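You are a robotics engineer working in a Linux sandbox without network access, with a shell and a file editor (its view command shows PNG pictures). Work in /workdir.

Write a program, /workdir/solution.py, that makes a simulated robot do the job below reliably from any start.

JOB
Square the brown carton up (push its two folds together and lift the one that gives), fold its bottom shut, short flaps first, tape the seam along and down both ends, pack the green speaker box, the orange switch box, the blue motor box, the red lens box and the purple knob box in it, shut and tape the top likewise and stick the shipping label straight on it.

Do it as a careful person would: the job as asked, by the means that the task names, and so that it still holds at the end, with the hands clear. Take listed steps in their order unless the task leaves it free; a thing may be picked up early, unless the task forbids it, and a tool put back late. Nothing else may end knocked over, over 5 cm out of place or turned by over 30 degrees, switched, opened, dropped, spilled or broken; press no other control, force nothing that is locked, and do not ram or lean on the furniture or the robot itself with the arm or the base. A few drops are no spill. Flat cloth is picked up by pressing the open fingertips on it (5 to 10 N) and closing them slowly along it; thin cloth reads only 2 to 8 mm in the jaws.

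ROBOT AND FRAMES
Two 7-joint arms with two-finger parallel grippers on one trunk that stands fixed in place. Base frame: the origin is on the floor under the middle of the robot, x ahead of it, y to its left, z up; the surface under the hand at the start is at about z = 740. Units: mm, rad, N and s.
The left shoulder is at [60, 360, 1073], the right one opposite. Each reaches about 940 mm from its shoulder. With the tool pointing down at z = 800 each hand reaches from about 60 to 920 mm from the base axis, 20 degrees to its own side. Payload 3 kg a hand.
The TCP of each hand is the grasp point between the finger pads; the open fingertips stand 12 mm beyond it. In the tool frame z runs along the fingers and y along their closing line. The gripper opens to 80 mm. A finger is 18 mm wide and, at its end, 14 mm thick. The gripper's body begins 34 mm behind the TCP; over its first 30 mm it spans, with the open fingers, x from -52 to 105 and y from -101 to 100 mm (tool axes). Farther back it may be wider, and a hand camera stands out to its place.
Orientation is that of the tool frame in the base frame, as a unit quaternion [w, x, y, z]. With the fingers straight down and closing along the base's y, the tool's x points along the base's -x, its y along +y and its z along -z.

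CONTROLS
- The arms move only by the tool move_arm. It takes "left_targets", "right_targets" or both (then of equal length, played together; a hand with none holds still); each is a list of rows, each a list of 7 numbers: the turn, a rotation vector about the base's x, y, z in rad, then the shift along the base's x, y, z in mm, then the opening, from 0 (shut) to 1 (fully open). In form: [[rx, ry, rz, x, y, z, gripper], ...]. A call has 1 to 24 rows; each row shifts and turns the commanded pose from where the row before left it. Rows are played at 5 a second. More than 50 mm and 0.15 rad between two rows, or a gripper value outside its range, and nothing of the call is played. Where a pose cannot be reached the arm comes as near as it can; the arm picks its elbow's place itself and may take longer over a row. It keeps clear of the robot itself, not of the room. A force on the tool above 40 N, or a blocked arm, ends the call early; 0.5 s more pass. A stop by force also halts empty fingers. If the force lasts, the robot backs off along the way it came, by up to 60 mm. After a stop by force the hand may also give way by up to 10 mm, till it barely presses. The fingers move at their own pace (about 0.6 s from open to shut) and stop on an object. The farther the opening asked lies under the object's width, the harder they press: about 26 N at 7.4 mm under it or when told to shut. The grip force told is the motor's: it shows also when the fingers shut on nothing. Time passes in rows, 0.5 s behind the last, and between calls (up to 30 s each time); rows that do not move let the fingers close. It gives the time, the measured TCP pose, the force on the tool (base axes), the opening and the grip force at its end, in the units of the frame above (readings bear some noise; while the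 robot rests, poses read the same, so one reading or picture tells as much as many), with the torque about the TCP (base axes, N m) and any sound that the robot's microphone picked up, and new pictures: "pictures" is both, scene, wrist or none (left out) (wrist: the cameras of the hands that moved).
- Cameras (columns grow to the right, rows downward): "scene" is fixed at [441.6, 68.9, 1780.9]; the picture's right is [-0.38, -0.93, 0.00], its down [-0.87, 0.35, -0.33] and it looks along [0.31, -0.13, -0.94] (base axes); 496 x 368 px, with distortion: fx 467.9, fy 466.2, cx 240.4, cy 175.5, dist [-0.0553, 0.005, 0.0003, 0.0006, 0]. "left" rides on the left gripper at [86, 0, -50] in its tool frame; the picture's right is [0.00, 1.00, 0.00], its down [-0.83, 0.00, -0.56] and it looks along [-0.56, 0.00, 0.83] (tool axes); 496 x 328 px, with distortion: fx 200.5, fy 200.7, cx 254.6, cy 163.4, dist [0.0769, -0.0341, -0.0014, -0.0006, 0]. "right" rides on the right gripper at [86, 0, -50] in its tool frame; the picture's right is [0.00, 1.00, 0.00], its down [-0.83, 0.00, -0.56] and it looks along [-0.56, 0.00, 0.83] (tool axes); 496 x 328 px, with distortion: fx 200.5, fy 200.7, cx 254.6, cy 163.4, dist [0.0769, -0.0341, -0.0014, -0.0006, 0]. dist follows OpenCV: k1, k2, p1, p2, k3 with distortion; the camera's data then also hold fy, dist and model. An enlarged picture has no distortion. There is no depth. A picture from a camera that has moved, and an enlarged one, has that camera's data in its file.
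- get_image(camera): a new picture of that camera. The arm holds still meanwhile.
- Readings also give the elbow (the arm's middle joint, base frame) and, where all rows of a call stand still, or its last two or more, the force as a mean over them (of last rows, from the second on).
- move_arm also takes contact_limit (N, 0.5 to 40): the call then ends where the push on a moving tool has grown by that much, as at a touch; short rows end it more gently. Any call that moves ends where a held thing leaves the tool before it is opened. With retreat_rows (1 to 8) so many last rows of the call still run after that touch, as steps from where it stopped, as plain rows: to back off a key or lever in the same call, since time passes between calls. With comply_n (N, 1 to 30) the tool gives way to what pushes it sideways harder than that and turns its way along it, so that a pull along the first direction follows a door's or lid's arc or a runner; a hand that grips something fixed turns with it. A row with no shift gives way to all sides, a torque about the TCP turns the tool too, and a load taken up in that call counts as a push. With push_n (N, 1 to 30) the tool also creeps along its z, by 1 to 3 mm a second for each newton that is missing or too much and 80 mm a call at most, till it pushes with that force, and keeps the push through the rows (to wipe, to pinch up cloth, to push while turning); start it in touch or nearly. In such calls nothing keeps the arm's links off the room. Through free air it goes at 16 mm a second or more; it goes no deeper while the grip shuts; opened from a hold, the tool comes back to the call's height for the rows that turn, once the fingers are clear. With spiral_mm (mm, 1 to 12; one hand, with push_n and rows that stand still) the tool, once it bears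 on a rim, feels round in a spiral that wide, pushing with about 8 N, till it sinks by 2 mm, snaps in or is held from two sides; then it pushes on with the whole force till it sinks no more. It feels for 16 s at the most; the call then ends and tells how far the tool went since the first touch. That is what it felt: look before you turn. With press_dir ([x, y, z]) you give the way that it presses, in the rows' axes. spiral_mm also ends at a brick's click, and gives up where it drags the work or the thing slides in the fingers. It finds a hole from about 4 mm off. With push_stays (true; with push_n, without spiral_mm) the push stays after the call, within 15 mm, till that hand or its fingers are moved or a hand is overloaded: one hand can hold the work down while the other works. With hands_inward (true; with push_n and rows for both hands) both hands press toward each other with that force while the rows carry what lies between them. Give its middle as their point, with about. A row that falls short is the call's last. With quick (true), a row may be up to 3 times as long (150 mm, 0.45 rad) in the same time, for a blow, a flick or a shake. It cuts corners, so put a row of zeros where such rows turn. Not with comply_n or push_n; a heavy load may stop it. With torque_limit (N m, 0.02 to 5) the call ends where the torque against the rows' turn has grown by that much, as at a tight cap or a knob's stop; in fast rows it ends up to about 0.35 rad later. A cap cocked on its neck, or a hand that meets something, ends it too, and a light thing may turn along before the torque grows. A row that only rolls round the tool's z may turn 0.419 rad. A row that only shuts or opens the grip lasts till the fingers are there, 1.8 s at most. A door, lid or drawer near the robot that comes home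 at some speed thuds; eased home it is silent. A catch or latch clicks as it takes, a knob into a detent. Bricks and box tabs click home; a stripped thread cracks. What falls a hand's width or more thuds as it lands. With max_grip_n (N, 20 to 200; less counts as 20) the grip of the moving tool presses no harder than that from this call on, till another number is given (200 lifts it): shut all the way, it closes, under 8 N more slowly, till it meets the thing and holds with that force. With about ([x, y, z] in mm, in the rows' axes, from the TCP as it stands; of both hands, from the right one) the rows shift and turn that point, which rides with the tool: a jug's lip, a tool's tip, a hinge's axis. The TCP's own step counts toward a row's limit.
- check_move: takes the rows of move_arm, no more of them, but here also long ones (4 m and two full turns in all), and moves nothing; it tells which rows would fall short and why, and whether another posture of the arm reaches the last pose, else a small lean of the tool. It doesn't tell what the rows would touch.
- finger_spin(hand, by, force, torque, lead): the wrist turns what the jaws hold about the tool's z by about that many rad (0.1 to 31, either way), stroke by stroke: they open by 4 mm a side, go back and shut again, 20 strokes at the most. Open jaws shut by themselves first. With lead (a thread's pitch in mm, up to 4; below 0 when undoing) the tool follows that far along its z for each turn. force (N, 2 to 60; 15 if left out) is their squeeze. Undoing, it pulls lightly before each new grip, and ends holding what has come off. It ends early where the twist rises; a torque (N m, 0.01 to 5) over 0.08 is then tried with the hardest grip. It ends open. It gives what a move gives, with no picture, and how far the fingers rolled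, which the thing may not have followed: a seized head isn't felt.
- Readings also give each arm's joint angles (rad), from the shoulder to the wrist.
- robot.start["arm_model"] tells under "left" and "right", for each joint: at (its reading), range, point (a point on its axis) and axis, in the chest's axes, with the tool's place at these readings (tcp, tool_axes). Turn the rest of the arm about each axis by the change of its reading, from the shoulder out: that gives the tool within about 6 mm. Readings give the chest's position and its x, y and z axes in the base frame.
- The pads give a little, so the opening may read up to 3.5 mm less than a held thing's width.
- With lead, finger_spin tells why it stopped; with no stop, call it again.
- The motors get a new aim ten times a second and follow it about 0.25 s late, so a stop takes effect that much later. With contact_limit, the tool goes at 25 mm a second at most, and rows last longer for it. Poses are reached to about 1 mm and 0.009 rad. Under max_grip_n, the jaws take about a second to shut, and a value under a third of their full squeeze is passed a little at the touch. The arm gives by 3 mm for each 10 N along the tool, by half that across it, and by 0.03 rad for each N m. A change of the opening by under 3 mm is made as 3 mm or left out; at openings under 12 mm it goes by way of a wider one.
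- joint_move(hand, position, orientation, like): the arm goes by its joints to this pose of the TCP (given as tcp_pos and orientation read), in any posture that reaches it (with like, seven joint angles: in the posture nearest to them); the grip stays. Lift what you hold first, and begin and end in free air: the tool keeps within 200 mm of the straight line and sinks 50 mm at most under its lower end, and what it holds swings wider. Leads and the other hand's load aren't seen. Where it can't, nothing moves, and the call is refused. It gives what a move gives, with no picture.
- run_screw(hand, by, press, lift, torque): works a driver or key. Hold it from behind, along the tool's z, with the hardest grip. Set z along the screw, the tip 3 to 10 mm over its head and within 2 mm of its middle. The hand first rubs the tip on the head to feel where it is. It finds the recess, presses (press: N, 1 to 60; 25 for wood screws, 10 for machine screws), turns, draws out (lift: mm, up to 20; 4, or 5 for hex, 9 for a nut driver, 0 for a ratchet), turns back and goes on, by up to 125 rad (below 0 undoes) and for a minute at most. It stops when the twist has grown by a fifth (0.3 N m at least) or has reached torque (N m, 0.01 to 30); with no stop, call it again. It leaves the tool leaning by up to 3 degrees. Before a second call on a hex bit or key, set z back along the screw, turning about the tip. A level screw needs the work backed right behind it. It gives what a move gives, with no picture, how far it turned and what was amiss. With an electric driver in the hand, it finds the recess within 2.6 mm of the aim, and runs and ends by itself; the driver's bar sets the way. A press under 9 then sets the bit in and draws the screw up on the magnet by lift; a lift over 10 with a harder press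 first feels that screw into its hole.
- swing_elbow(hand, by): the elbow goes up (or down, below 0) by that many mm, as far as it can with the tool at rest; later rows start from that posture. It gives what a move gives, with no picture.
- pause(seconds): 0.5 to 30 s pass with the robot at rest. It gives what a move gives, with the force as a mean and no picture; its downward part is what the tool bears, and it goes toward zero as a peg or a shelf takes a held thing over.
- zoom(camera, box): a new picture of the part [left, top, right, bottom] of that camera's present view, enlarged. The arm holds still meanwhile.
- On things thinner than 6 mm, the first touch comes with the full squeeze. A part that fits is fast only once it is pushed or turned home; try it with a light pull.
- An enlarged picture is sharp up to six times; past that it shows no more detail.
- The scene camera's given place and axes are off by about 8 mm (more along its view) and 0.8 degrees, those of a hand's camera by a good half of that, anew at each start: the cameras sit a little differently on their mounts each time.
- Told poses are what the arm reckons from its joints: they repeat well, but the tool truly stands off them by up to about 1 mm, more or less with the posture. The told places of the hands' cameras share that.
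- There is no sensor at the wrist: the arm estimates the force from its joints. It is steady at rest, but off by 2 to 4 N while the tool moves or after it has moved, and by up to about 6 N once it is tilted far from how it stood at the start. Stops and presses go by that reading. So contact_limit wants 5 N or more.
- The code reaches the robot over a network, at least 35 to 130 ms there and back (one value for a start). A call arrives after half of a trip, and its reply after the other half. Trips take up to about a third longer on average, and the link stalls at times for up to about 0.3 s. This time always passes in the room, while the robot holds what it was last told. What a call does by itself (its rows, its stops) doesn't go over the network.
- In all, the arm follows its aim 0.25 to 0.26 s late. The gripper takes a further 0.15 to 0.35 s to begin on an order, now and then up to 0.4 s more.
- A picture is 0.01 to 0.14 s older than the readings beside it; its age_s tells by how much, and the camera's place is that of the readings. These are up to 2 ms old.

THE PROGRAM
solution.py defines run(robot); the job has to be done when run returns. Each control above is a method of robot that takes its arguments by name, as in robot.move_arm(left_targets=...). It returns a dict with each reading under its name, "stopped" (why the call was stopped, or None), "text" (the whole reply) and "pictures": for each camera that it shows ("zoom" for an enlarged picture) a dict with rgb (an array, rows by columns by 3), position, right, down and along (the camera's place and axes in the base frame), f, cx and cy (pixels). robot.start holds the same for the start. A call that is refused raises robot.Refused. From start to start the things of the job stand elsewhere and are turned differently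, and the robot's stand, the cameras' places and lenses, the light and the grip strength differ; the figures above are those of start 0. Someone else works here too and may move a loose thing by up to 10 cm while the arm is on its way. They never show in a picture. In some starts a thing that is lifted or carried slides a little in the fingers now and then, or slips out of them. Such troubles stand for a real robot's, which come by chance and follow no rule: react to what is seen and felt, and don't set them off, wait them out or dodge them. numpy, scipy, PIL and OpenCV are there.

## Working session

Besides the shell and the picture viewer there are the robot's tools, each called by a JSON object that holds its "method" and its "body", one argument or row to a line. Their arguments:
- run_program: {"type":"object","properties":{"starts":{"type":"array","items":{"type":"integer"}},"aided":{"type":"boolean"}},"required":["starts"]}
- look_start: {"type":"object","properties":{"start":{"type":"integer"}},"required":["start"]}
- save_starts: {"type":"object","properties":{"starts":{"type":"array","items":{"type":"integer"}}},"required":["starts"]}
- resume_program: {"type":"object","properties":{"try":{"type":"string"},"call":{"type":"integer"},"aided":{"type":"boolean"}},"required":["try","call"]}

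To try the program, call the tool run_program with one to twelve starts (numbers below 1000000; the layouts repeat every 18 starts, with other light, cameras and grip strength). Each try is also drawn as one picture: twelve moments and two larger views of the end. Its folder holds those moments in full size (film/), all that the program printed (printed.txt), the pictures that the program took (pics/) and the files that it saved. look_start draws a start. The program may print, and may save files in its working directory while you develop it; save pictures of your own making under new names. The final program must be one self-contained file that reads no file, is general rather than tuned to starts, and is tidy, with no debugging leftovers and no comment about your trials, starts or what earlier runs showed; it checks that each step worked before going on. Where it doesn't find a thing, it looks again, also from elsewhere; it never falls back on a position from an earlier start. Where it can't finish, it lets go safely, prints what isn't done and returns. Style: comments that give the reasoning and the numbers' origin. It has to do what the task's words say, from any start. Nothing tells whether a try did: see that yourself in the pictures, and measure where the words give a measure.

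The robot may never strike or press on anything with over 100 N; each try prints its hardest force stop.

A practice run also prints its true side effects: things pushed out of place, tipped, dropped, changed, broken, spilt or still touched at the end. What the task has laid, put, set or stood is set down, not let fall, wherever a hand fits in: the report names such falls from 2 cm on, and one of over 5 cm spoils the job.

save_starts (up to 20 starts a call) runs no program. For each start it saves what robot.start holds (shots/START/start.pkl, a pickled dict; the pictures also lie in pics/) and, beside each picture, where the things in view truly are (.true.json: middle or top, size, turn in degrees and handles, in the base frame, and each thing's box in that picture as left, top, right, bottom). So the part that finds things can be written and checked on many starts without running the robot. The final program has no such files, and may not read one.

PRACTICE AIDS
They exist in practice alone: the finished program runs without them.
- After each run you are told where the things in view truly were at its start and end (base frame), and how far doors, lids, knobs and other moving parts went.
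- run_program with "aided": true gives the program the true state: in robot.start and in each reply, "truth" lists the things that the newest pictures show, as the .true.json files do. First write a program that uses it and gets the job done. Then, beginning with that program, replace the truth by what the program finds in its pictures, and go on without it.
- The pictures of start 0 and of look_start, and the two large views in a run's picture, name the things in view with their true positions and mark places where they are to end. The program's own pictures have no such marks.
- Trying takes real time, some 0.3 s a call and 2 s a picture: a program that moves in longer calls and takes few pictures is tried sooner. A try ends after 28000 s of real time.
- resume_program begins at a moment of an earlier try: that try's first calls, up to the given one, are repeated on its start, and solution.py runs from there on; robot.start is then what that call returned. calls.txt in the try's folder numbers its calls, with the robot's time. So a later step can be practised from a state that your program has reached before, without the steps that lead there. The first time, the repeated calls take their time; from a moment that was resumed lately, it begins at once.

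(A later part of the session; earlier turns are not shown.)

```bash
cd /workdir; cat src/d_tape.py
```

```text
# ---------------------------------------------------------------- the tape gun

# The gun lies on its side. In its own frame x runs from the handle's middle to the head and y to the left.
GUN_GRASP, GUN_HUB, GUN_ROLLER, ROLLER_RADIUS = vec(45, 0, 0), vec(130, 25, 24), vec(234, -35, 0), 12.5
GUN_LEVEL = TABLE + 29


def hub_shape(centre, axes=np.eye(3)):
    return vec(*[centre + axes @ heading(angle) * 34 for angle in range(0, 360, 20)])


def gun_shape(numbers):
    """The red parts of the lying gun: its handle, and the hub of its roll."""
    return posed([block((-58, 69), (-8.5, 8.5), (GUN_LEVEL - 16, GUN_LEVEL + 16)), hub_shape(GUN_HUB + EZ * GUN_LEVEL)], *numbers)


def find_gun(view):
    red = blobs(coloured(view, "red"), 60)
    middles = [middle_of(view, blob, GUN_LEVEL + 15) for blob in red]
    guesses = [(*handle[:2], bearing_of(hub - handle) - bearing_of(GUN_HUB))
               for handle, hub in itertools.permutations(middles, 2) if 90 < np.linalg.norm(hub - handle) < 170]
    return best_fit([view], [filled(view, red)], gun_shape, guesses)


def gun_axes(ahead, left):
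    """The hand leans 26 degrees toward the gun's head: so its body rests on the handle and the gun cannot pivot."""
    return tool(-np.cross(ahead, left) * cosd(26) + ahead * sind(26), ahead)


def gun_grasp(gun, up=0):
    ahead = heading(gun[2])
    return level(gun, GUN_LEVEL + up) + ahead * GUN_GRASP[0], gun_axes(ahead, np.cross(EZ, ahead))


def within_reach(gun):
    """The wrist cannot turn the camera nearer than 16 degrees to straight away from the shoulder.
    Where the gun points further right, the closing jaws swing it by what is missing."""
    grasp = gun_grasp(gun)[0]
    yaw = max(gun[2], bearing_of(grasp - SHOULDER["right"]) + 16)
    return np.r_[(grasp - heading(yaw) * GUN_GRASP[0])[:2], yaw]


# Halfway between the gun's place and the carton; it keeps the wrist inside its range.
GUN_WAY = (vec(680, -400, 1050), gun_axes(heading(50), heading(140)))


def take_gun(arms, eyes, gun):
    """Look at the gun once more from above it and grasp it. Gives its place as it lies in the jaws."""
    arms.home("right")
    arms.one("right", (GUN_WAY[0], gun_axes(heading(100), heading(190))))
    arms.posture("right", *GUN_WAY, (1.3, 0.8, -1.45, 2.0, 1.1, 1.3, 1.1))
    arms.posture("right", *gun_grasp(within_reach(gun), 220), (1.2, 1.1, -1.35, 2.1, 1.75, 0.9, 1.7))
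    arms.set_grip("right", 1.0)
    gun, share = find_gun(eyes.view("right")); say(arms, 'gun', gun, share, gun_truth())
    if share < 0.6:
        raise Trouble("the tape gun is not where it was")
    gun = within_reach(gun)
    arms.one("right", gun_grasp(gun, 120) + (0.6,), gun_grasp(gun, 35))
    if not arms.one("right", gun_grasp(gun), step=5, contact_limit=20, may_stop=True) \
            and arms.position("right")[2] > GUN_LEVEL + 4:
        raise Trouble("the fingers came down on the tape gun")
    arms.set_grip("right", 0); say(arms, 'gun gripped', arms.width('right'))
    if not 17 < arms.width("right") < 28:
        raise Trouble("the fingers missed the tape gun's handle")
    return gun


def lift_gun(arms, gun):
    arms.shift("right", EZ * 40, step=10)
    arms.one("right", gun_grasp(gun, 130), GUN_WAY, step=30, swing=0.1)


def lay_gun_down(arms, gun):
    arms.one("right", GUN_WAY, gun_grasp(gun, 130), gun_grasp(gun, 25), step=30, swing=0.1)
    arms.one("right", gun_grasp(gun, 1), step=5, contact_limit=15, may_stop=True)
    arms.set_grip("right", 0.6)
    arms.shift("right", EZ * 220)


def lay_strip(arms, carton):
    def roller(point, lean):
        ahead = -EZ * sind(lean) - carton.along * cosd(lean)
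        left = EZ * cosd(lean) - carton.along * sind(lean)
        reach = GUN_ROLLER - GUN_GRASP
        return point - ahead * reach[0] - left * reach[1], gun_axes(ahead, left)

    def wall(depth, gap):
        return roller(carton.at(-(HALF_LONG + BOARD + ROLLER_RADIUS + gap), 0, SHUT_END - depth + gap * 0.4), 143)

    def seam(along, gap):
        return roller(carton.at(along, 0, SHUT_END + ROLLER_RADIUS + gap), 110)

    def press(pose, where, first, normal):
        # Edge in until the tape is heard to come off the roll, or the card pushes back firmly.
        arms.one("right", pose(where, first + 4), step=8)
        free = arms.force("right") @ normal
        for gap in np.arange(first, -17, -1.5):
            arms.sounds = ""
            arms.one("right", pose(where, gap), step=3)
            if "rip" in arms.sounds or arms.force("right") @ normal - free > 10:
                break
        say(arms, 'press %d %.1f' % (where, gap), free)
        return gap

    arms.one("right", wall(-80, 35), wall(48, 20), step=30, swing=0.1)
    gap = 2
    for depth in (48, 30, 10):
        gap = press(wall, depth, gap + 3, -carton.along)
        arms.one("right", wall(depth, gap + 10), step=5)
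    arms.one("right", wall(-15, gap + 10), seam(-104, 7), step=10, swing=0.06)
    gap = press(seam, -104, 2, EZ)
    for along in range(-84, 17, 20):
        arms.one("right", seam(along, gap - 2), step=7); say(arms, along)
    arms.one("right", seam(along, 100), seam(-150, 110), step=20); say(arms, 'lifted', piv(arms))


def bare_spots(view, carton):
    """How many spots of the seam's right half and of the right end show no tape.
    Tape is a deeper orange than the card on both sides of it."""
    red, _, blue = np.moveaxis(cv2.blur(view.rgb.astype(np.float32), (3, 3)), 2, 0)
    depth_of_colour = (red - blue) / (red + blue + 1)
    spots = [(along, SHUT_END) for along in range(-100, 11, 10)] + [(-HALF_LONG - BOARD, SHUT_END - depth) for depth in (12, 26, 40)]

    def colour(along, up, fars):
        return np.median(sample(depth_of_colour, view.project(vec(*[carton.at(along, far, up) for far in fars]))))

    contrast = vec(*[colour(*spot, (-12, -8, 8, 12)) - colour(*spot, (-55, -45, 45, 55)) for spot in spots]); note_contrast(contrast)
    return int(np.sum(contrast < 0.06))
```

```bash
cd /workdir; cat src/g_job.py
```

```text
# ---------------------------------------------------------------- the job

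class Job:
    """The steps of the job, and what is known of the things."""

    def __init__(self, robot):
        self.arms = Arms(robot)
        self.eyes = Eyes(self.arms)
        self.boxes, self.flaws = {}, []
        self.spot = self.label = self.gun = self.gun_place = self.flat = self.lying = self.carton = None

    def until(self, done, act, tries=4):
        """Act and check, again and again. The check also finds out how things stand for the next go."""
        for _ in range(tries):
            try:
                act()
            except Trouble as trouble:
                print("Starting this step again:", trouble)
                self.arms.draw_back()
            if done():
                return True
        return False

    def must(self, done, act, complaint, tries=4):
        if not self.until(done, act, tries):
            raise Trouble(complaint)

    # ---- finding things

    def survey(self):
        views = self.eyes.survey()
        left, right = views[0::2], views[1::2]

        def find(hand, finder, views, name, z):
            found, share = best_of(map(finder, views))
            # What the survey missed is sought from the middle of that hand's half of the table.
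            return found if share > 0.6 else self.eyes.search(hand, finder, vec(750, 300 * SIDE[hand], z), name)[0]

        for colour in BOXES:
            self.boxes[colour] = find("left", lambda view: find_box(view, colour), left[:2] + left[3:4], colour + " box", BOX_TOP)
        self.gun = find("right", find_gun, right[:2], "tape gun", GUN_LEVEL)
        self.label = find("right", find_label, right, "label", LABEL_LEVEL)
        self.flat = find_card([right[1], right[3], left[3]], flat_shape, vec(690, -40, -90))[0]
        # The gun's roll swings out 180 mm beyond the carton's middle and must clear the label's near end.
        self.spot = vec(np.clip(self.label[0] - 235, 630, 660), -5, 0); check('survey', self)

    def see(self, *cases):
        """Look at the carton. Gives which of the cases (shape, guess) fits it best, and with what numbers."""
        shape, guess = cases[0]
        middle = np.vstack(shape(guess)).mean(axis=0)
        for bearing, tilt, enough in ((65, 38, 0.7), (40, 30, 0.65), (80, 45, 0.55)):
            views = self.eyes.overview(middle, bearing, tilt)
            fits = [find_card(views, shape, guess) for shape, guess in cases]
            # The first case is the expected one, and wins a near tie.
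            case = int(np.argmax([share - 0.02 * (number > 0) for number, (_, share) in enumerate(fits)]))
            say(self.arms, 'see', case, fits[case][0], *['%.2f' % share for _, share in fits], angles())
            if fits[case][1] > enough:
                return case, fits[case][0]
        raise Trouble("the carton is not as it should be")

    def standing(self, flaps):
        """The case that the carton stands where it was, with its flaps at these angles."""
        return standing_shape(self.carton.foot), np.r_[self.carton.centre[:2], self.carton.seam, flaps]

    def stands(self, found):
        seam = self.carton.seam + wrap(found[2] - self.carton.seam, 180)
        self.carton = Carton(found, seam, self.carton.foot, tuple(np.clip(found[3:], -110, 95)))
        return np.array(self.carton.flaps)

    def see_flaps(self, *guesses):
        """Find the standing carton. Gives the angles of its flaps: left, right, far and near."""
        return self.stands(self.see(*map(self.standing, guesses))[1])

    def has_moved(self, flaps):
        """A glance with the idle right hand while the left one works: is the carton still there?"""
        found, share = find_card([self.eyes.view("right")], *self.standing(flaps)); say(self.arms, 'glance', found, '%.2f' % share, angles())
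        return share > 0.55 and np.linalg.norm(level(found) - self.carton.centre) > 15

    def off_the_spot(self, seam=SEAM):
        return np.linalg.norm(self.carton.centre - self.spot) > 18 or abs(self.carton.seam - seam) > 6

    # ---- the boxes

    def look_for_box(self, colour):
        near = level(self.boxes[colour], BOX_TOP)
        self.boxes[colour], view = self.eyes.search("left", lambda view: find_box(view, colour), near, colour + " box")
        for other in self.boxes:
            found, share = find_box(view, other)
            if share > 0.8 and np.linalg.norm(level(found - self.boxes[other])) > 12:
                self.boxes[other] = found; say(self.arms, 'moved', other, found, box_truth(other))
        return self.boxes[colour]

    def take_box(self, colour):
        for slides_left in (3, 2, 1, 0):
            box = self.look_for_box(colour)
            way = way_to_room(box, [self.boxes[other] for other in self.boxes if other != colour], self.carton)
            say(self.arms, colour, box, box_truth(colour), way)
            over_box(self.arms, box)
            if not way.any() or not slides_left:
                return grasp_box(self.arms, self.eyes, colour, box)
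            slide_box(self.arms, box, way)
            self.boxes[colour] = box + way

    def clear_the_spot(self):
        arms, carton, plan = self.arms, Carton(self.spot, SEAM, SHUT_END), []

        def blocked(colour, place):
            return any(overlap(place, (80, 55), self.boxes[other], (80, 55)) for other in self.boxes if other != colour)

        def park():
            if not plan or blocked(*plan[0]):
                plan[:] = parking_moves(self.boxes, carton)
            colour, place = plan[0]
            self.take_box(colour)
            set_box_down(arms, self.boxes[colour] if blocked(colour, place) else place)
            if not blocked(colour, place):
                self.boxes[colour] = plan.pop(0)[1]

        def clear():
            return not any(in_the_way(box, carton) for box in self.boxes.values())

        arms.home(*HANDS)
        if not clear():
            self.must(clear, park, "the boxes could not be put aside", 14)

    def pack_box(self, colour, place):
        arms = self.arms

        def watch():
            arms.one("right", looking(self.carton.at(0, 0, 0), 85, 52, 500))

        def put():
            watch()
            self.take_box(colour)
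            try:
                arms.one("left", (level(arms.aim["left"][0], 950), None), in_carton(self.carton, place, 950))
                if self.has_moved(self.carton.flaps):
                    raise Trouble("the carton has moved")
                put_in(arms, self.carton, place)
            except Trouble:
                if arms.holds("left", 40):
                    arms.rise("left", 950)
                    set_box_down(arms, self.boxes[colour])
                raise

        def packed():
            if arms.aim["left"][0][1] > 150:
                self.see_flaps(self.carton.flaps)
                arms.home(*HANDS)
                over_box(arms, self.carton.centre)
            arms.one("left", in_carton(self.carton, (0, 990, 0)))
            found = is_packed(self.eyes.view("left"), colour, self.carton); say(arms, 'packed', colour, found, box_truth(colour))
            return found

        self.must(packed, put, "the %s box could not be packed" % colour)
        del self.boxes[colour]

    def pack(self):
        self.arms.home("right")
        for number, colour in enumerate(BOXES):
            self.pack_box(colour, PLACES[number])
            if number < 2:
                self.until(lambda: True, lambda: widen_gap(self.arms, self.carton))
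        self.see_flaps(self.carton.flaps)

    # ---- the carton

    def square(self):
        def act():
            for slides_left in (3, 2, 1, 0):
                self.arms.home(*HANDS)
                if np.all(abs(self.flat - FLAT_PLACE) < (12, 12, 4)) or not slides_left:
                    return square_up(self.arms, self.flat)
                slide_flat(self.arms, self.flat)
                self.flat = self.see((flat_shape, FLAT_PLACE))[1]

        def squared():
            case, found = self.see((lying_shape(OPEN_END), vec(665, -88, 0, 0)), (flat_shape, self.flat))
            if case:
                self.flat = found
            else:
                self.lying = found
            return not case and abs(found[3]) < 12

        self.flat = self.see((flat_shape, self.flat))[1]
        self.must(squared, act, "the carton could not be squared up")

    def stand(self, foot):
        """Stand the lying carton on its far end, which reaches foot mm from the walls' middle."""
        def act():
            self.arms.home("right")
            if self.lying is None:
                carry_by_flap(self.arms, self.carton, self.spot)
            else:
                stand_up(self.arms, self.lying, foot, self.spot)

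        def stood():
            self.carton = Carton(self.spot, SEAM, foot)
            case, found = self.see(self.standing(STANDING), (lying_shape(foot), lain))
            self.lying = found if case else None
            if not case:
                self.stands(found)
            return not case and not self.off_the_spot()

        lain = self.lying
        self.must(stood, act, "the carton could not be stood up")

    def shut(self, empty):
        def shorts_in():
            rest, longs = 88 if empty else 65, self.carton.flaps[2:]
            cases = [(left, right, *longs) for left in (rest, self.carton.flaps[0]) for right in (rest, self.carton.flaps[1])]
            return min(self.see_flaps(*cases)[:2]) > 45

        def longs_in():
            cases = [(80, 80, far, near) for far in (48, self.carton.flaps[2]) for near in (48, self.carton.flaps[3])]
            return min(self.see_flaps(*cases)[2:]) > 30

        self.must(shorts_in, lambda: fold_short_flaps(self.arms, self.carton, 148 if empty else 112), "the short flaps do not stay in")
        self.must(longs_in, lambda: fold_long_flaps(self.arms, self.carton, empty), "the long flaps do not stay in")

    def turn_to(self, seam):
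        """Turn the shut carton, stroke by stroke, and bring it to the spot."""
        def stroke():
            # Both arms reach round the carton while the line between the hands bears 50 to 147 degrees.
            missing = seam - self.carton.seam
            firsts = [first for first in self.carton.seam % 90 + vec(0, 90) if 45 < first < 147]
            first = min(firsts, key=lambda first: abs(first + missing - 105))
            self.carton = turn_carton(self.arms, self.carton, first, np.clip(first + missing, 50, 140), self.spot)

        def there():
            self.see_flaps(self.carton.flaps, (80, 80, 48, 48))
            return not self.off_the_spot(seam)

        if self.off_the_spot(seam):
            self.must(there, stroke, "the carton could not be turned", 7)
        self.carton = Carton(self.carton.centre, self.carton.seam % 180, self.carton.foot, self.carton.flaps)

    def tape_half(self):
        """Tape the right end and the right half of the seam."""
        arms, troubled = self.arms, []

        def act():
            self.turn_to(SEAM)
            if troubled:
                self.gun = self.eyes.search("right", find_gun, level(self.gun, GUN_LEVEL), "tape gun")[0]
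                arms.home("right")
                arms.one("right", looking(self.carton.at(0, 0, 0), 65, 38, 400))
            troubled.append(True)
            hold_seam(arms, self.carton)
            if self.has_moved(SHUT):
                raise Trouble("the carton has moved")
            self.gun = take_gun(arms, self.eyes, self.gun)
            if self.gun_place is None:
                self.gun_place = self.gun
            try:
                lift_gun(arms, self.gun)
                lay_strip(arms, self.carton)
            finally:
                if arms.holds("right", 15):
                    arms.rise("right", self.carton.at(0, 0, 200)[2])
                    lay_gun_down(arms, self.gun_place)
                    self.gun = self.gun_place
            release_seam(arms, self.carton)

        def taped():
            arms.home("right")
            arms.one("right", looking(self.carton.at(-70, 0, SHUT_END), 100, 50, 300))
            view = self.eyes.view("right")
            self.see_flaps(SHUT, (80, 80, 48, 48))
            return bare_spots(view, self.carton) == 0

        if not self.until(taped, act):
            if min(self.carton.flaps[2:]) < 75:
                raise Trouble("the tape does not hold")
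            self.flaws.append("the tape has gaps")

    def tape(self):
        """No arm reaches round both ends with the gun, so two strips overlap in the middle of the seam."""
        self.tape_half()
        self.turn_to(SEAM - 180)
        self.tape_half()

    def turn_over(self):
        def act():
            self.turn_to(90)
            tip_over(self.arms, self.carton)

        def lies():
            guess = np.r_[(self.spot + EX * 30)[:2], 0, 0]
            case, found = self.see((lying_shape(SHUT_END), guess), self.standing(SHUT))
            if case:
                self.stands(found)
            self.lying = found
            return not case

        self.must(lies, act, "the carton could not be tipped over")
        self.stand(SHUT_END)

    def spread(self):
        self.must(lambda: max(self.see_flaps((-63, -63, -53, -53), self.carton.flaps)) < -40,
                  lambda: spread_flaps(self.arms, self.carton), "the top flaps do not stay out")

    def put_label(self):
        arms = self.arms
        arms.home("right")
        arms.one("right", looking(level(self.label, LABEL_LEVEL), 0, 48, 330))
        self.label, share = find_label(self.eyes.view("right")); say(arms, 'label', self.label, share, lab(arms, None))
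        arms.home("left")
        arms.one("left", looking(self.carton.at(0, LABEL_FAR, SHUT_END + 30), -90, 55, 300))
        take_label(arms, self.label)
        stick_label(arms, self.carton)
        self.see_flaps(SHUT); say(arms, 'end', lab(arms, None))

    def steps(self):
        return [("find the things", self.survey),
                ("make room for the carton", self.clear_the_spot),
                ("square the carton up", self.square),
                ("stand it bottom up", lambda: self.stand(OPEN_END)),
                ("fold its bottom shut", lambda: self.shut(True)),
                ("tape its bottom", self.tape),
                ("turn it over", self.turn_over),
                ("spread its top flaps", self.spread),
                ("pack the five boxes", self.pack),
                ("fold its top shut", lambda: self.shut(False)),
                ("tape its top", self.tape),
                ("stick the label on", self.put_label)]
```

```bash
cd /workdir; cat src/c_carton.py
```

```text
# ---------------------------------------------------------------- the carton: its shape, and finding it

# The carton's measures. Its hinges lie on the inner faces; heights count from the walls' middle.
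HALF_LONG, HALF_WIDE, BOARD = 110.0, 75.0, 3.5
SHORT_HINGE, LONG_HINGE, FLAP = 46.0, 50.5, 76.0
SHUT_END, OPEN_END = LONG_HINGE + BOARD, LONG_HINGE + FLAP
# The seam points 115 degrees to the left during the work: with the seam square to the robot,
# the right wrist would pass through its straight posture as it tapes.
SEAM = 115.0
STANDING, SHUT = (0, 0, 0, 0), (90, 90, 90, 90)   # flap angles: left, right, far, near


class Carton:
    """The standing carton's own frame: along the seam to the left, across it to the far side, and up."""

    def __init__(self, centre, seam, foot, flaps=SHUT):
        self.centre, self.seam, self.foot, self.flaps = level(centre), seam, foot, flaps
        self.along, self.far = heading(seam), heading(seam - 90)

    def at(self, along, far, up):
        """foot is how far the lower end stands out from the walls' middle."""
        return self.centre + self.along * along + self.far * far + EZ * (TABLE + self.foot + up)

    def short_flap(self, hand):
        """Hinge and outward direction of the upper short flap on that hand's side."""
        return self.at(HALF_LONG * SIDE[hand], 0, SHORT_HINGE), self.along * SIDE[hand]

    def long_flap(self, hand):
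        """The same for the long flap that the hand works: the far one is the left hand's."""
        return self.at(0, HALF_WIDE * SIDE[hand], LONG_HINGE), self.far * SIDE[hand]

    def parts(self):
        body = vec(*[self.at(*corner) for corner in block((-HALF_LONG - BOARD, HALF_LONG + BOARD),
                                                          (-HALF_WIDE - BOARD, HALF_WIDE + BOARD), (-self.foot, LONG_HINGE))])
        hinges = [self.short_flap(hand) + (HALF_WIDE,) for hand in HANDS] + [self.long_flap(hand) + (HALF_LONG,) for hand in HANDS]
        return [body] + [vec(*[on_flap(hinge, out, angle, radius, off) + np.cross(EZ, out) * side
                               for radius, off, side in block((0, FLAP), (0, BOARD), (3 - half, half - 3))])
                         for (hinge, out, half), angle in zip(hinges, self.flaps)]


def on_flap(hinge, out, angle, radius, off):
    """A point that far from the hinge and off the inner face of a flap. Angle 0 stands, 90 is shut."""
    return hinge + (EZ * cosd(angle) - out * sind(angle)) * radius + (out * cosd(angle) + EZ * sind(angle)) * off


def find_card(views, shape, guess):
    """Fit a shape of the carton (x, y, turn, ...) to the brown in the views, also if it was moved."""
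    def on_table(point):
        return 450 < point[0] < 1000 and abs(point[1]) < 450

    guesses, masks, middle = [guess], [], np.vstack(shape(guess)).mean(axis=0)
    for view in views:
        large = [blob for blob in blobs(coloured(view, "brown"), 1500) if on_table(middle_of(view, blob, middle[2]))]
        masks.append(filled(view, large))
        if large:
            shift = middle_of(view, max(large, key=cv2.contourArea), middle[2]) - middle
            guesses += [np.r_[guess[:3] + vec(*shift[:2], twist), guess[3:]] for twist in (0, 25, -25)]
    found, share = best_fit(views, masks, shape, guesses, 0.7)
    return (found, share) if share and on_table(found) else (guess, 0.0)


def flat_shape(numbers):
    """The flat carton about the middle of the long wall that lies on the table; its x points to the right."""
    return posed([block((-107, 107), (-OPEN_END, OPEN_END), (TABLE, TABLE + 4)),
                  block((-107, 257), (5 - OPEN_END, OPEN_END - 5), (TABLE + 4, TABLE + 7)),
                  block((43, 257), (-OPEN_END, OPEN_END), (TABLE + 9, TABLE + 12.5))], *numbers)


def lying_shape(far_end):
    """The carton on a long wall, an open end toward the robot; the last number is its lean to the left."""
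    def shape(numbers):
        tube = block((-OPEN_END + 2, far_end), (-HALF_LONG - BOARD, HALF_LONG + BOARD), (-HALF_WIDE - BOARD, HALF_WIDE + BOARD))
        tube = tube @ vec(EX, EY, EY * sind(numbers[3]) + EZ * cosd(numbers[3]))
        return posed([tube + EZ * (TABLE - tube[:, 2].min())], *numbers[:3])
    return shape


def standing_shape(foot):
    """The standing carton: x, y, the seam's bearing and the angles of the four upper flaps."""
    return lambda numbers: Carton(numbers, numbers[2], foot, np.clip(numbers[3:], -110, 95)).parts()


# ---------------------------------------------------------------- the carton: handling it

FLAT_PLACE = vec(665, 55, -90)   # x, y and turn at which both arms have room to square the carton up


def slide_flat(arms, flat):
    """Press on the flat carton's walls with both hands and slide it to its place."""
    def pose(hand, part, up):
        x, y, yaw = flat + (FLAT_PLACE - flat) * part
        point = vec(x, y, TABLE + 2 * BOARD + up) + heading(yaw) * (75 - 145 * SIDE[hand])
        return placed(point, upright(heading(yaw - 90), -14), vec(5, 0, 12), 0)

    arms.move(**both(pose, (0, 140), (0, 15)))
    arms.move(**both(pose, (0, -3)), step=6); say(arms, 'pressed')
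    arms.move(**both(pose, *[(part, -3) for part in np.linspace(0, 1, 18)]), step=15); say(arms, 'slid')
    arms.move(**both(pose, (1, 15), (1, 140)))


def square_up(arms, flat):
    """Push the two folds together, lift the right one and bend the walls on past square."""
    right = heading(flat[2])
    ahead = np.cross(EZ, right)
    down = upright(-ahead)

    def at(u, up):
        return level(flat, TABLE + up) + right * u

    def stopper(inward, up=1.8, swing=0, lean=2):
        # The corner of the shut left fingertips, on the left fold.
        axes = turn(ahead, -lean) @ turn(EZ, -swing) @ down
        return placed(at(inward - HALF_LONG, up) + ahead * 9, axes, vec(-9, -14, 12), 0)

    def lifter(angle, shift=0, less=0, squeeze=0):
        # The edge of the shut right fingertips, on the arc of the fold that rises.
        fold = (2 * HALF_WIDE - less) * vec(cosd(angle), sind(angle))
        fold -= unit(fold + (2 * HALF_LONG, 0)) * squeeze
        return placed(at(HALF_LONG + shift + fold[0], 4.5 + fold[1]), turn(ahead, 10) @ down, vec(0, 14, 12), 0)

    def press(*stops):
        # Each hand is aimed squeeze mm into the card: 2 N for each.
        arms.move(left=[stopper(squeeze, swing=swing, lean=2 * (swing == 0)) for _, squeeze, swing in stops],
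                  right=[lifter(angle, squeeze=squeeze) for angle, squeeze, _ in stops])

    arms.move(left=[stopper(-20, 100), stopper(-8, 7), stopper(-2)],
              right=[(lifter(2, 30)[0] + EZ * 90, lifter(2)[1], 0), lifter(4, 8), lifter(2, 2)])
    press((2, 7, 0), (2, 7, 0))
    press(*[(angle, 9, 0) for angle in (3, 4, 6, 8, 11, 14, 17, 20, 24)]); say(arms, 'sq24', peeked(arms))
    press((24, 3.5, 0), (24, 3.5, 0))
    # The left hand's body would meet the rising wall: it turns its narrow side to it, later leans away.
    press(*[(24, 3.5, swing) for swing in np.linspace(7.5, 90, 12)])
    press(*[(angle, 3, 90) for angle in range(28, 49, 4)]); say(arms, 'sq48', peeked(arms))

    def raised(hand, angle, more=0):
        shift = np.interp(angle, (48, 52, 72), (0, 50, 140))
        if hand == "right":
            return lifter(angle, shift, np.interp(angle, (48, 70), (3, 1)) + more)
        lean = max(0, angle - 49)
        up = max(2.3 + 20 * sind(lean), 106 * sind(lean) - 61 * cosd(lean) + 5)   # the camera clears the table
        inward = shift + 220 - np.sqrt(220 ** 2 - up ** 2) + np.interp(angle, (48, 90), (2.5, -1.5))
        return stopper(inward, up, 90, lean)

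    arms.move(**both(raised, *[(angle,) for angle in (49, 50, 51, *range(52, 85, 4))]), step=15); say(arms, 'sq84', peeked(arms))
    arms.move(**both(raised, (88, 2), (92, 2), (95, 2), (95, 4), (95, 4)), step=15); say(arms, 'sq95', peeked(arms))
    point = arms.aim["left"][0]
    arms.one("left", *[(point - right * away + EZ * up, None)
                       for away, up in ((4, -2), (8, -3), (8, -3), (15, 5), (60, 70), (120, 220))])
    # The creases spring back by about 48 degrees, so the walls go on to 135.
    arms.one("right", *[raised("right", angle, 3) for angle in np.linspace(98, 135, 12)]); say(arms, 'sq135', peeked(arms))
    arms.rest(20)
    arms.one("right", *[raised("right", angle, 1 if angle > 100 else -1) for angle in np.linspace(132, 75, 18)])
    arms.shift("right", right * 30 + EZ * 150)


def pinch_card(arms):
    arms.set_grip("left", 0); say(arms, 'pinched', arms.width('left'))
    if not 1.5 < arms.width("left") < 2 * BOARD:
        raise Trouble("the fingers missed the flap")


def stand_up(arms, lying, foot, spot):
    """Pinch the upper flap of the lying carton, swing it upright and set it on the spot."""
    middle, yaw = level(lying), lying[2]
    pinch = vec(-(OPEN_END - 13), HALF_WIDE * sind(lying[3]), HALF_WIDE + BOARD / 2)

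    def pose(angle, lift, grip, back=0):
        frame = turn(EZ, yaw + (SEAM - 90 - yaw) * angle / 90) @ turn(EY, angle)
        height = foot * sind(angle) + (HALF_WIDE + BOARD) * cosd(angle) + lift
        centre = middle + (spot - middle) * angle / 90 + EZ * (TABLE + height)
        return centre + frame @ (pinch - EX * back), tool(frame[:, 0], frame[:, 1]), grip

    point, axes, _ = pose(0, 0, 0.5, 50)
    arms.one("left", (point + EZ * 130, turn(axes[:, 0], 45) @ axes, 0.5), (point, axes), pose(0, 0, 0.5))
    pinch_card(arms)
    arms.one("left", pose(0, 10, 0), *[pose(angle, 20, 0) for angle in range(6, 91, 6)])
    arms.one("left", pose(90, 0, 0), step=5); say(arms, 'stood', arms.width('left'))
    arms.set_grip("left", 0.3)
    arms.one("left", pose(90, 90, 0.3))


def carry_by_flap(arms, carton, spot):
    """Take the open carton by its upright far flap and set it on the spot."""
    def pose(part, lift, grip):
        moved = Carton(carton.centre + (spot - carton.centre) * part, carton.seam + (SEAM - carton.seam) * part, carton.foot)
        return moved.at(0, HALF_WIDE + BOARD / 2, OPEN_END - 13 + lift), upright(moved.along), grip

    arms.one("left", pose(0, 100, 0.6), pose(0, 0, 0.6))
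    pinch_card(arms)
    arms.one("left", pose(0, 10, 0), pose(1, 10, 0), pose(1, 0, 0), step=10, swing=0.06)
    arms.set_grip("left", 0.3)
    arms.one("left", pose(1, 90, 0.3))


def turn_carton(arms, carton, first, last, spot):
    """Take the shut carton between the open fingertips of both hands, turn it and bring it to the spot.
    first and last are the bearings of the line between the hands."""
    half = HALF_LONG if abs(wrap(first - carton.seam, 180)) < 45 else HALF_WIDE

    def pose(hand, part, gap, height):
        out = heading(first + (last - first) * part) * SIDE[hand]
        point = carton.at(0, 0, SHUT_END + height) + (spot - carton.centre) * part + out * (half + BOARD + gap)
        return placed(point, upright(out, -6), vec(-9, 0, 8), 0.9)

    arms.move(**both(pose, (0, 30, 60), (0, 30, -20)))
    arms.move(**both(pose, (0, -2, -20)), step=8)
    arms.move(**both(pose, *[(part, -2, -20) for part in np.linspace(0, 1, int(abs(last - first) / 6) + 3)]), step=15)
    arms.move(**both(pose, (1, 10, -20)), step=6)
    arms.move(**both(pose, (1, 30, 60)))
    return Carton(spot, carton.seam + last - first, carton.foot)


def tip_over(arms, carton):
    """Lay the carton, which stands on its top flaps with the seam across, on its far side."""
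    def pose(hand, angle, gap, back=0):
        out, ahead = carton.along * SIDE[hand], turn(carton.along, angle) @ carton.far
        height = OPEN_END * cosd(angle) + (HALF_WIDE + BOARD) * sind(angle) + 14 * min(1, 5 * sind(2 * angle))
        middle = carton.centre + carton.far * angle / 3 + EZ * (TABLE + height)
        point = middle + out * (HALF_LONG + BOARD + gap) - ahead * (HALF_WIDE - 18 + back)
        return placed(point, tool(ahead * cosd(6) - out * sind(6), out), vec(-9, 0, 8), 0.75)

    def above(hand, pitch, far, up):
        axes = tool(turn(carton.along, pitch) @ carton.far, carton.along * SIDE[hand])
        return carton.at(175 * SIDE[hand], far, up), axes, 0.75

    arms.move(**both(above, (90, -50, 135), (45, -70, 95), (0, -80, 35)))
    arms.move(**both(pose, (0, 30)))
    arms.move(**both(pose, (0, -3)), step=8)
    arms.move(**both(pose, *[(angle, -3) for angle in (3, 6, *range(12, 85, 6), 87, 90)])); say(arms, 'tipped')
    arms.move(**both(pose, (90, 10)), step=6)
    arms.move(**both(pose, (90, 30, 100)))


def spread_flaps(arms, carton):
    """Bend the top flaps out, opposite ones together so that the light carton stays."""
    def short(hand, angle, up=0):
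        hinge, out = carton.short_flap(hand)
        return placed(on_flap(hinge, out, angle, 56, -6) + EZ * up, upright(out), vec(5, 0, 8), 0)

    def long(hand, angle, up=0):
        hinge, out = carton.long_flap(hand)
        pitch = np.interp(angle, (-90, 0), (10, -10) if hand == "left" else (-15, -20))
        return placed(on_flap(hinge, out, angle, 56, -6) + EZ * up, upright(out, pitch), vec(5, 0, 8), 0)

    for pose, most in ((short, -108), (long, -95)):
        arms.move(**both(pose, (6, 60), (6,), *[(angle,) for angle in np.linspace(0, most, 12)]))
        arms.rest(4)
        arms.move(**both(pose, *[(angle,) for angle in np.linspace(most, -35, 8)], (-35, 70)))


def rising(angle):
    """The way (angle, up, away) of a fingertip that raises a flap from its angle to upright."""
    first = min(angle - 6, -12)
    return [(first, 90, 16), (first, 0, 16), *[(angle,) for angle in np.arange(first, -3, 10)]]


def fold_short_flaps(arms, carton, deepest):
    """Fold both short flaps in past shut and let the creases set. The inner finger of each open hand does it."""
    def pose(hand, angle, up=0, away=0):
        hinge, out = carton.short_flap(hand)
        if angle < 0:
            point = on_flap(hinge, out, angle, FLAP, 0) + out * 2 - EZ * 17
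        else:
            point = on_flap(hinge, out, angle, max(44, 58 - angle / 2), 2) - EZ * 14 * min(0, cosd(angle))
        return placed(point + EZ * up + out * away, upright(carton.far * SIDE[hand], 10), vec(0, 54, 12), 1.0)

    arms.move(**both(pose, *rising(min(carton.flaps[:2])), *[(angle,) for angle in np.linspace(0, deepest, 12)]))
    arms.rest(12); say(arms, 'shorts', peeked(arms))
    arms.move(**both(pose, (110,), (90,), (70,), (50,), (50, 70)))


def fold_long_flaps(arms, carton, empty):
    """Fold the long flaps over the short ones."""
    def hold_shorts(up):
        return placed(carton.at(0, -42, SHORT_HINGE + up), upright(-carton.far, -4), vec(0, 0, 12), 1.0)

    def pose(hand, angle, up=0, away=0):
        hinge, out = carton.long_flap(hand)
        if angle < 0:
            point = on_flap(hinge, out, angle, FLAP, 0) + out * 6 - EZ * 15
        else:
            point = on_flap(hinge, out, angle, max(52, 60 - angle / 3), 6)
        pitch = np.interp(angle, (-70, 0, 64), (8, -5, -35) if hand == "left" else (0, -5, -35))
        return placed(point + EZ * up + out * away + carton.along * 35, upright(out, pitch), vec(-5, 0, 8), 0)

    far, near = rising(carton.flaps[2]), rising(carton.flaps[3])
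    if empty:
        arms.move(**both(pose, *rising(min(carton.flaps[2:]))))
        lead = np.interp(range(0, 73, 9), (0, 36, 72), (0, 36, 80))
    else:
        arms.move(left=[pose("left", *far[0])], right=[hold_shorts(95)])
        arms.one("right", hold_shorts(45), hold_shorts(-2), step=12); say(arms, 'hold', peeked(arms))
        arms.one("left", *[pose("left", *stop) for stop in far[1:]], *[pose("left", angle) for angle in range(0, 65, 8)])
        arms.one("right", hold_shorts(95), *[pose("right", *stop) for stop in near]); say(arms, 'near', peeked(arms))
        lead = np.interp(range(0, 73, 9), (54, 72), (64, 80))
    arms.move(left=[pose("left", angle) for angle in lead], right=[pose("right", angle) for angle in range(0, 73, 9)])
    arms.move(left=[pose("left", 84)], right=[pose("right", 86)], step=3)
    arms.rest(10); say(arms, 'longs', peeked(arms))
    arms.move(**both(pose, (70,), (50,), (30,), (30, 60, 20)))


def on_seam(carton, up):
    """The left fingertips on both long flaps at the seam's left end, with the hand out of the gun's way."""
    axes = tool(-carton.along * cosd(40) - EZ * sind(40), EZ)
    return placed(carton.at(85, 0, SHUT_END + up), axes, vec(-9, 0, 10), 0.75)


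def hold_seam(arms, carton):
    arms.home("left")
    arms.one("left", on_seam(carton, 160), on_seam(carton, 60))
    arms.one("left", on_seam(carton, -3), step=8); say(arms, 'held', peeked(arms))


def release_seam(arms, carton):
    arms.one("left", on_seam(carton, 20), step=6)
    arms.one("left", on_seam(carton, 150))
```

```bash
cd /workdir; cat src/e_boxes.py src/f_label.py
```

```text
# ---------------------------------------------------------------- the boxes

BOXES = {"green": "speaker", "orange": "switch", "blue": "motor", "red": "lens", "purple": "knob"}
BOX_SIZE = 75.0, 50.0, 34.0
BOX_TOP, BOX_PITCH = TABLE + BOX_SIZE[2], 23
# For each box in turn: the grasp point along the seam and its height as it is let go, and the hand's roll.
PLACES = ((50, 787, 27), (-56, 791, -27), (0, 776, 0), (52, 819, 18), (-52, 820, -18))


def box_shape(numbers):
    length, width, height = BOX_SIZE
    return posed([block((-length / 2, length / 2), (-width / 2, width / 2), (TABLE, TABLE + height))], *numbers)


def find_box(view, colour):
    """x, y and turn of the box of that colour on the table, and the share of its outline that fits."""
    best = None, 0.0
    for blob in blobs(cv2.dilate(coloured(view, colour).astype(np.uint8), np.ones((5, 5))), 150):
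        middle = middle_of(view, blob, BOX_TOP - 15)
        if 450 < middle[0] < 1050 and -350 < middle[1] < 650:
            # The hull closes over the white print.
            hull = cv2.convexHull(cv2.findNonZero(filled(view, [blob]) & coloured(view, colour)))
            found = best_fit([view], [filled(view, [hull])], box_shape, [(*middle[:2], yaw) for yaw in (0, 60, 120)], 0.9)
            best = best_of([best, found])
    return best


def still_there(view, colour, box):
    """Whether the box's colour lies inside the outline that it should have, give or take 6 mm."""
    def silhouette(grow):
        corners = box_shape(box)[0]
        corners += np.sign(corners - corners.mean(axis=0)) * grow
        return filled(view, [cv2.convexHull(view.project(corners).astype(np.int32))]) > 0

    mask, outline = coloured(view, colour), silhouette(0)
    mask &= filled(view, [blob for blob in blobs(mask) if np.any(filled(view, [blob]) & outline)]) > 0
    return np.sum(mask & outline) > 0.1 * np.sum(outline) and np.sum(mask & ~silhouette(6)) < 0.03 * np.sum(outline)


def is_packed(view, colour, carton):
    """Whether the colour shows inside the carton's walls."""
    inside = vec(*[carton.at(*corner) for corner in block((-HALF_LONG, HALF_LONG), (-HALF_WIDE, HALF_WIDE), (0, SHORT_HINGE))])
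    mask = filled(view, [cv2.convexHull(view.project(inside).astype(np.int32))]) & coloured(view, colour)
    return bool(blobs(mask, 120))


def box_grasp(box, up=0):
    bearing = bearing_of(level(box) - SHOULDER["left"])
    camera = bearing + 60 + wrap(box[2] - bearing - 60, 180)
    return level(box, BOX_TOP - 4 + up), upright(heading(camera), BOX_PITCH)


def box_reach(box):
    """How far the wrist, 207 mm up the tool, is from the shoulder as the box is taken; the arm spans 790."""
    point, axes = box_grasp(box)
    return np.linalg.norm(point - axes[:, 2] * 207 - SHOULDER["left"])


def under_flaps(box, carton):
    """Whether the hand that takes the box would meet one of the carton's spread flaps, with 15 mm to spare."""
    point, axes = box_grasp(box)
    body = np.vstack([block((-20, 20), np.linspace(-101, 101, 9), (-36, -110)), block((-52, 111), (0,), (-50,))])
    body = point + body @ axes.T - carton.centre
    along, far = abs(body @ carton.along) - HALF_LONG, abs(body @ carton.far) - HALF_WIDE
    return np.any((np.minimum(along, far) < 15) & (np.maximum(along, far) < FLAP + 14))


def in_the_way(box, carton):
    """Whether the box lies where the carton is worked on, or could not be taken once that stands open."""
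    return box[1] < 225 or box_reach(box) > 780 or under_flaps(box, carton)


def overlap(one, size, other, other_size):
    """Whether two oblongs (x, y, turn) of these sizes share any ground."""
    return cv2.rotatedRectangleIntersection((one[:2].tolist(), size, one[2]), (other[:2].tolist(), other_size, other[2]))[0] > 0


def crowds(box, other):
    """Whether two boxes lie within 10 mm of each other, or one lies where the open jaws go for the other."""
    body, jaws = (85, 60), (44, 112)
    return any(overlap(box, one, other, two) for one, two in ((body, body), (jaws, body), (body, jaws)))


def way_to_room(box, others, carton):
    """The shortest slide, often none, after which the box is within reach and the jaws fit round it."""
    def cost(way):
        moved, length = box + way, np.linalg.norm(way)
        bad = [box_reach(moved) > (760 if length else 780), carton is not None and under_flaps(moved, carton),
               any(overlap(moved, (30, 110 if length else 100), other, BOX_SIZE[:2]) for other in others)]
        # The table is known to reach as far as the box lay, and to x = 610 and y = 378; the board begins at x = 850.
        off_table = moved[0] < min(box[0], 610) or moved[1] > max(box[1], 378) or moved[0] > max(box[0], 815)
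        bumps = sum(any(overlap(box + way * part, BOX_SIZE[:2], other, BOX_SIZE[:2]) for part in (0.33, 0.67, 1)) for other in others)
        return length + 80 * bumps + 400 * sum(bad) + 2000 * off_table

    return min([vec(0, 0, 0)] + [heading(angle) * length for angle in range(0, 360, 15) for length in range(20, 201, 15)], key=cost)


def parking_moves(boxes, carton):
    """The shortest list of (colour, new place) found by trial that leaves no box in the way.
    Each trial packs the boxes toward another corner of the table's near left part."""
    farthest = max(378, *(box[1] for box in boxes.values()))
    places = [place for place in block(range(625, 816, 10), np.arange(farthest, 220, -10), (SEAM - 90,))
              if not in_the_way(place, carton)]
    chance, plans = np.random.default_rng(0), []
    for trial in range(120):
        corner = heading(chance.uniform(0, 180))
        places.sort(key=lambda place: -place @ corner)
        lying, moves = dict(boxes), []
        left_over = {colour for colour in boxes if in_the_way(boxes[colour], carton)}
        for colour in [*chance.permutation(list(boxes)), *chance.permutation(list(boxes))]:
            if colour in left_over or left_over and chance.random() < trial / 200:
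                place = next((place for place in places
                              if not any(crowds(place, lying[other]) for other in lying if other != colour)), None)
                if place is not None:
                    lying[colour] = place
                    moves.append((str(colour), place))
                    left_over.discard(colour)
        if not left_over:
            plans.append(moves)
    if not plans:
        raise Trouble("there is no room to put the boxes aside")
    return min(plans, key=len)


def over_box(arms, box):
    axes = upright(heading(bearing_of(level(box) - SHOULDER["left"]) + 25), BOX_PITCH)
    arms.posture("left", level(box, BOX_TOP + 180), axes, (0.1, 0.4, 0.1, 1.6, -0.2, 1.4, -2.2))


def slide_box(arms, box, way):
    """Press the fingertips on the box's top and slide it."""
    out = unit(level(level(box) - SHOULDER["left"]))

    def pose(by, up):
        return placed(level(box, BOX_TOP + up) + by, upright(out, 35), vec(-9, 0, 12), 0.15)

    arms.one("left", pose(out * -20, 120), pose(0, 10))
    arms.one("left", pose(0, -3), step=5)
    arms.one("left", pose(way, -3), step=15)
    arms.one("left", pose(way, 150))


def grasp_box(arms, eyes, colour, box):
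    arms.one("left", box_grasp(box, 130) + (0.85,), box_grasp(box, 45))
    if not still_there(eyes.view("left"), colour, box):
        raise Trouble("the %s box has moved" % colour)
    arms.one("left", box_grasp(box, 22))
    arms.one("left", box_grasp(box), step=10, contact_limit=10)
    arms.set_grip("left", 0)
    if abs(arms.width("left") - BOX_SIZE[1]) > 6:
        raise Trouble("the fingers missed the %s box" % colour)


def set_box_down(arms, place):
    arms.one("left", (level(arms.aim["left"][0], max(arms.aim["left"][0][2], BOX_TOP + 55)), None))
    arms.one("left", box_grasp(place, arms.aim["left"][0][2] - BOX_TOP), box_grasp(place, 45))
    arms.one("left", box_grasp(place, 1), step=5, contact_limit=10, may_stop=True)
    arms.set_grip("left", 0.85)
    arms.one("left", box_grasp(place, 170))


def in_carton(carton, place, height=None):
    along, lowest, roll = place
    point = level(carton.at(along, 13 if roll else 17, 0), height or lowest)
    return point, turn(carton.far, roll) @ upright(carton.far, BOX_PITCH)


def put_in(arms, carton, place):
    """Lower the box into the carton until it is at its place or rests on something, and let go."""
    arms.one("left", in_carton(carton, place, 950), in_carton(carton, place, 885))
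    arms.one("left", in_carton(carton, place), step=8, contact_limit=12, may_stop=True); say(arms, 'down', arms.position('left'), arms.width('left'))
    if arms.holds("left", 40) and arms.position("left")[2] > place[1] + 22:
        raise Trouble("something in the carton is in the box's way")
    arms.set_grip("left", 0.74)
    arms.rise("left", 960)


def widen_gap(arms, carton):
    axes = upright(carton.far, BOX_PITCH)
    point = level(carton.at(0, 17, 0), 782)
    arms.one("left", (point + EZ * 140, axes, 0), (point, axes))
    for grip in (0.3, 0.6, 0.9):
        arms.set_grip("left", grip)
    say(arms, 'widened', arms.width('left'))
    arms.set_grip("left", 0.6)
    arms.shift("left", EZ * 170)


# ---------------------------------------------------------------- the label

LABEL_LENGTH, LABEL_WIDTH, LABEL_LEVEL = 114.0, 76.0, TABLE + 75


def label_shape(numbers, z=LABEL_LEVEL):
    return posed([block((-LABEL_LENGTH / 2, LABEL_LENGTH / 2), (-LABEL_WIDTH / 2, LABEL_WIDTH / 2), (z,))], *numbers)


def find_label(view, z=LABEL_LEVEL):
    """The pale oblong of the label's size at that height: x, y and the bearing of its length."""
    paleness, best = cv2.GaussianBlur(view.rgb.min(axis=2), (3, 3), 0.7), (None, 0.0)
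    for threshold in range(70, 230, 15):
        for blob in blobs((paleness > threshold) & view.known, 250):
            hull = cv2.convexHull(blob)
            (x, y), sides, yaw = cv2.minAreaRect(view.on_level(hull[:, 0], z)[:, :2].astype(np.float32))
            if abs(max(sides) - LABEL_LENGTH) < 10 and abs(min(sides) - LABEL_WIDTH) < 8 and x < 1100 and -700 < y < 150:
                guess = vec(x, y, wrap(yaw + 90 * (sides[1] > sides[0]), 180))
                found, share = fit([view], [filled(view, [hull])], lambda numbers: label_shape(numbers, z), guess, (1,))
                # Of the thresholds that fit, the one that gives the truest size.
                share -= (abs(max(sides) - LABEL_LENGTH) + abs(min(sides) - LABEL_WIDTH)) / 100
                best = best_of([best, (found, share)])
    return best


LABEL_PANEL, LABEL_PINCH = LABEL_LENGTH / 3, 17.0
LABEL_FAR = -36.5


def label_axes(ahead, pitch):
    return tool(ahead * cosd(pitch) - EZ * sind(pitch), np.cross(ahead, EZ))


def take_label(arms, label):
    ahead = heading(label[2])
    axes = label_axes(ahead, 36)
    bend = level(label, LABEL_LEVEL) - ahead * (LABEL_LENGTH / 2 - LABEL_PANEL)

    def pose(back, up, grip):
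        return placed(bend - ahead * back + EZ * up, axes, EZ * (12 + LABEL_PANEL - LABEL_PINCH), grip)

    arms.home("right")
    arms.posture("right", *pose(70, 120, 0.75)[:2], (-0.65, 1.05, 0.85, 1.6, -2.25, 0.55, 0.1))
    arms.one("right", pose(35, 0, 0.75))
    arms.one("right", pose(0, 0, 0.75), step=8)
    arms.set_grip("right", 0); say(arms, 'label pinched', arms.width('right'), lab(arms, 'right'))
    arms.one("right", pose(3, 10, 0), pose(10, 40, 0), pose(30, 90, 0), step=8)
    arms.one("right", pose(60, 180, 0)); say(arms, 'label lifted', arms.width('right'), lab(arms, 'right'))


def stick_label(arms, carton):
    def holder(up, back=0, grip=0):
        pitch = np.interp(up, (16, 72), (50, 36))
        reach = np.sqrt(np.interp(up, (16, 72), (91, 96)) ** 2 - min(up, 72) ** 2)
        point = carton.at(LABEL_LENGTH / 2 - reach - back, LABEL_FAR, SHUT_END + 2 + up)
        return placed(point, label_axes(carton.along, pitch), vec(0, 0, 12), grip)

    def presser(along, up, far=0):
        return placed(carton.at(along, LABEL_FAR + far, SHUT_END + 2 + up), upright(carton.along, -45), vec(7, 0, 10), 0)

    halfway = vec(700, -280, 1020), label_axes(heading(20), 75)
    arms.one("right", halfway, step=30, swing=0.1)
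    arms.posture("right", *halfway, (-0.65, 0.4, 0.85, 1.95, -0.35, 0.75, -1.6))
    arms.one("right", holder(170), holder(85), step=30, swing=0.1); say(arms, 'label over', lab(arms, 'left'))
    for ups in ((72, 64), (56, 48), (40, 32), (24, 16)):
        arms.one("right", *map(holder, ups), step=5); say(arms, 'label down', lab(arms, 'left'))
    arms.one("left", presser(70, 120), presser(38, 15))
    arms.one("left", presser(38, -3), step=5); say(arms, 'label pressed', lab(arms))
    arms.one("left", presser(38, 8), presser(13, 8), presser(13, -3), step=5); say(arms, 'label pressed', lab(arms))
    arms.set_grip("right", 0.1); say(arms, 'label let go', lab(arms))
    point = arms.aim["right"][0]
    arms.one("right", (point - carton.along * 12 + EZ * 4, None), (point - carton.along * 35 + EZ * 4, None), step=4); say(arms, 'label left', lab(arms))
    arms.shift("right", EZ * 80 - carton.along * 60)
    arms.one("right", looking(carton.at(0, LABEL_FAR, SHUT_END), 100, 55, 280)); say(arms, 'label left', lab(arms, 'right'))
    for along in (-10, -38):
        arms.one("left", (arms.aim["left"][0] + EZ * 14, None), presser(along, 11), presser(along, -3), step=5); say(arms, 'label pressed', lab(arms, 'right'))
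    arms.shift("left", EZ * 100)
```

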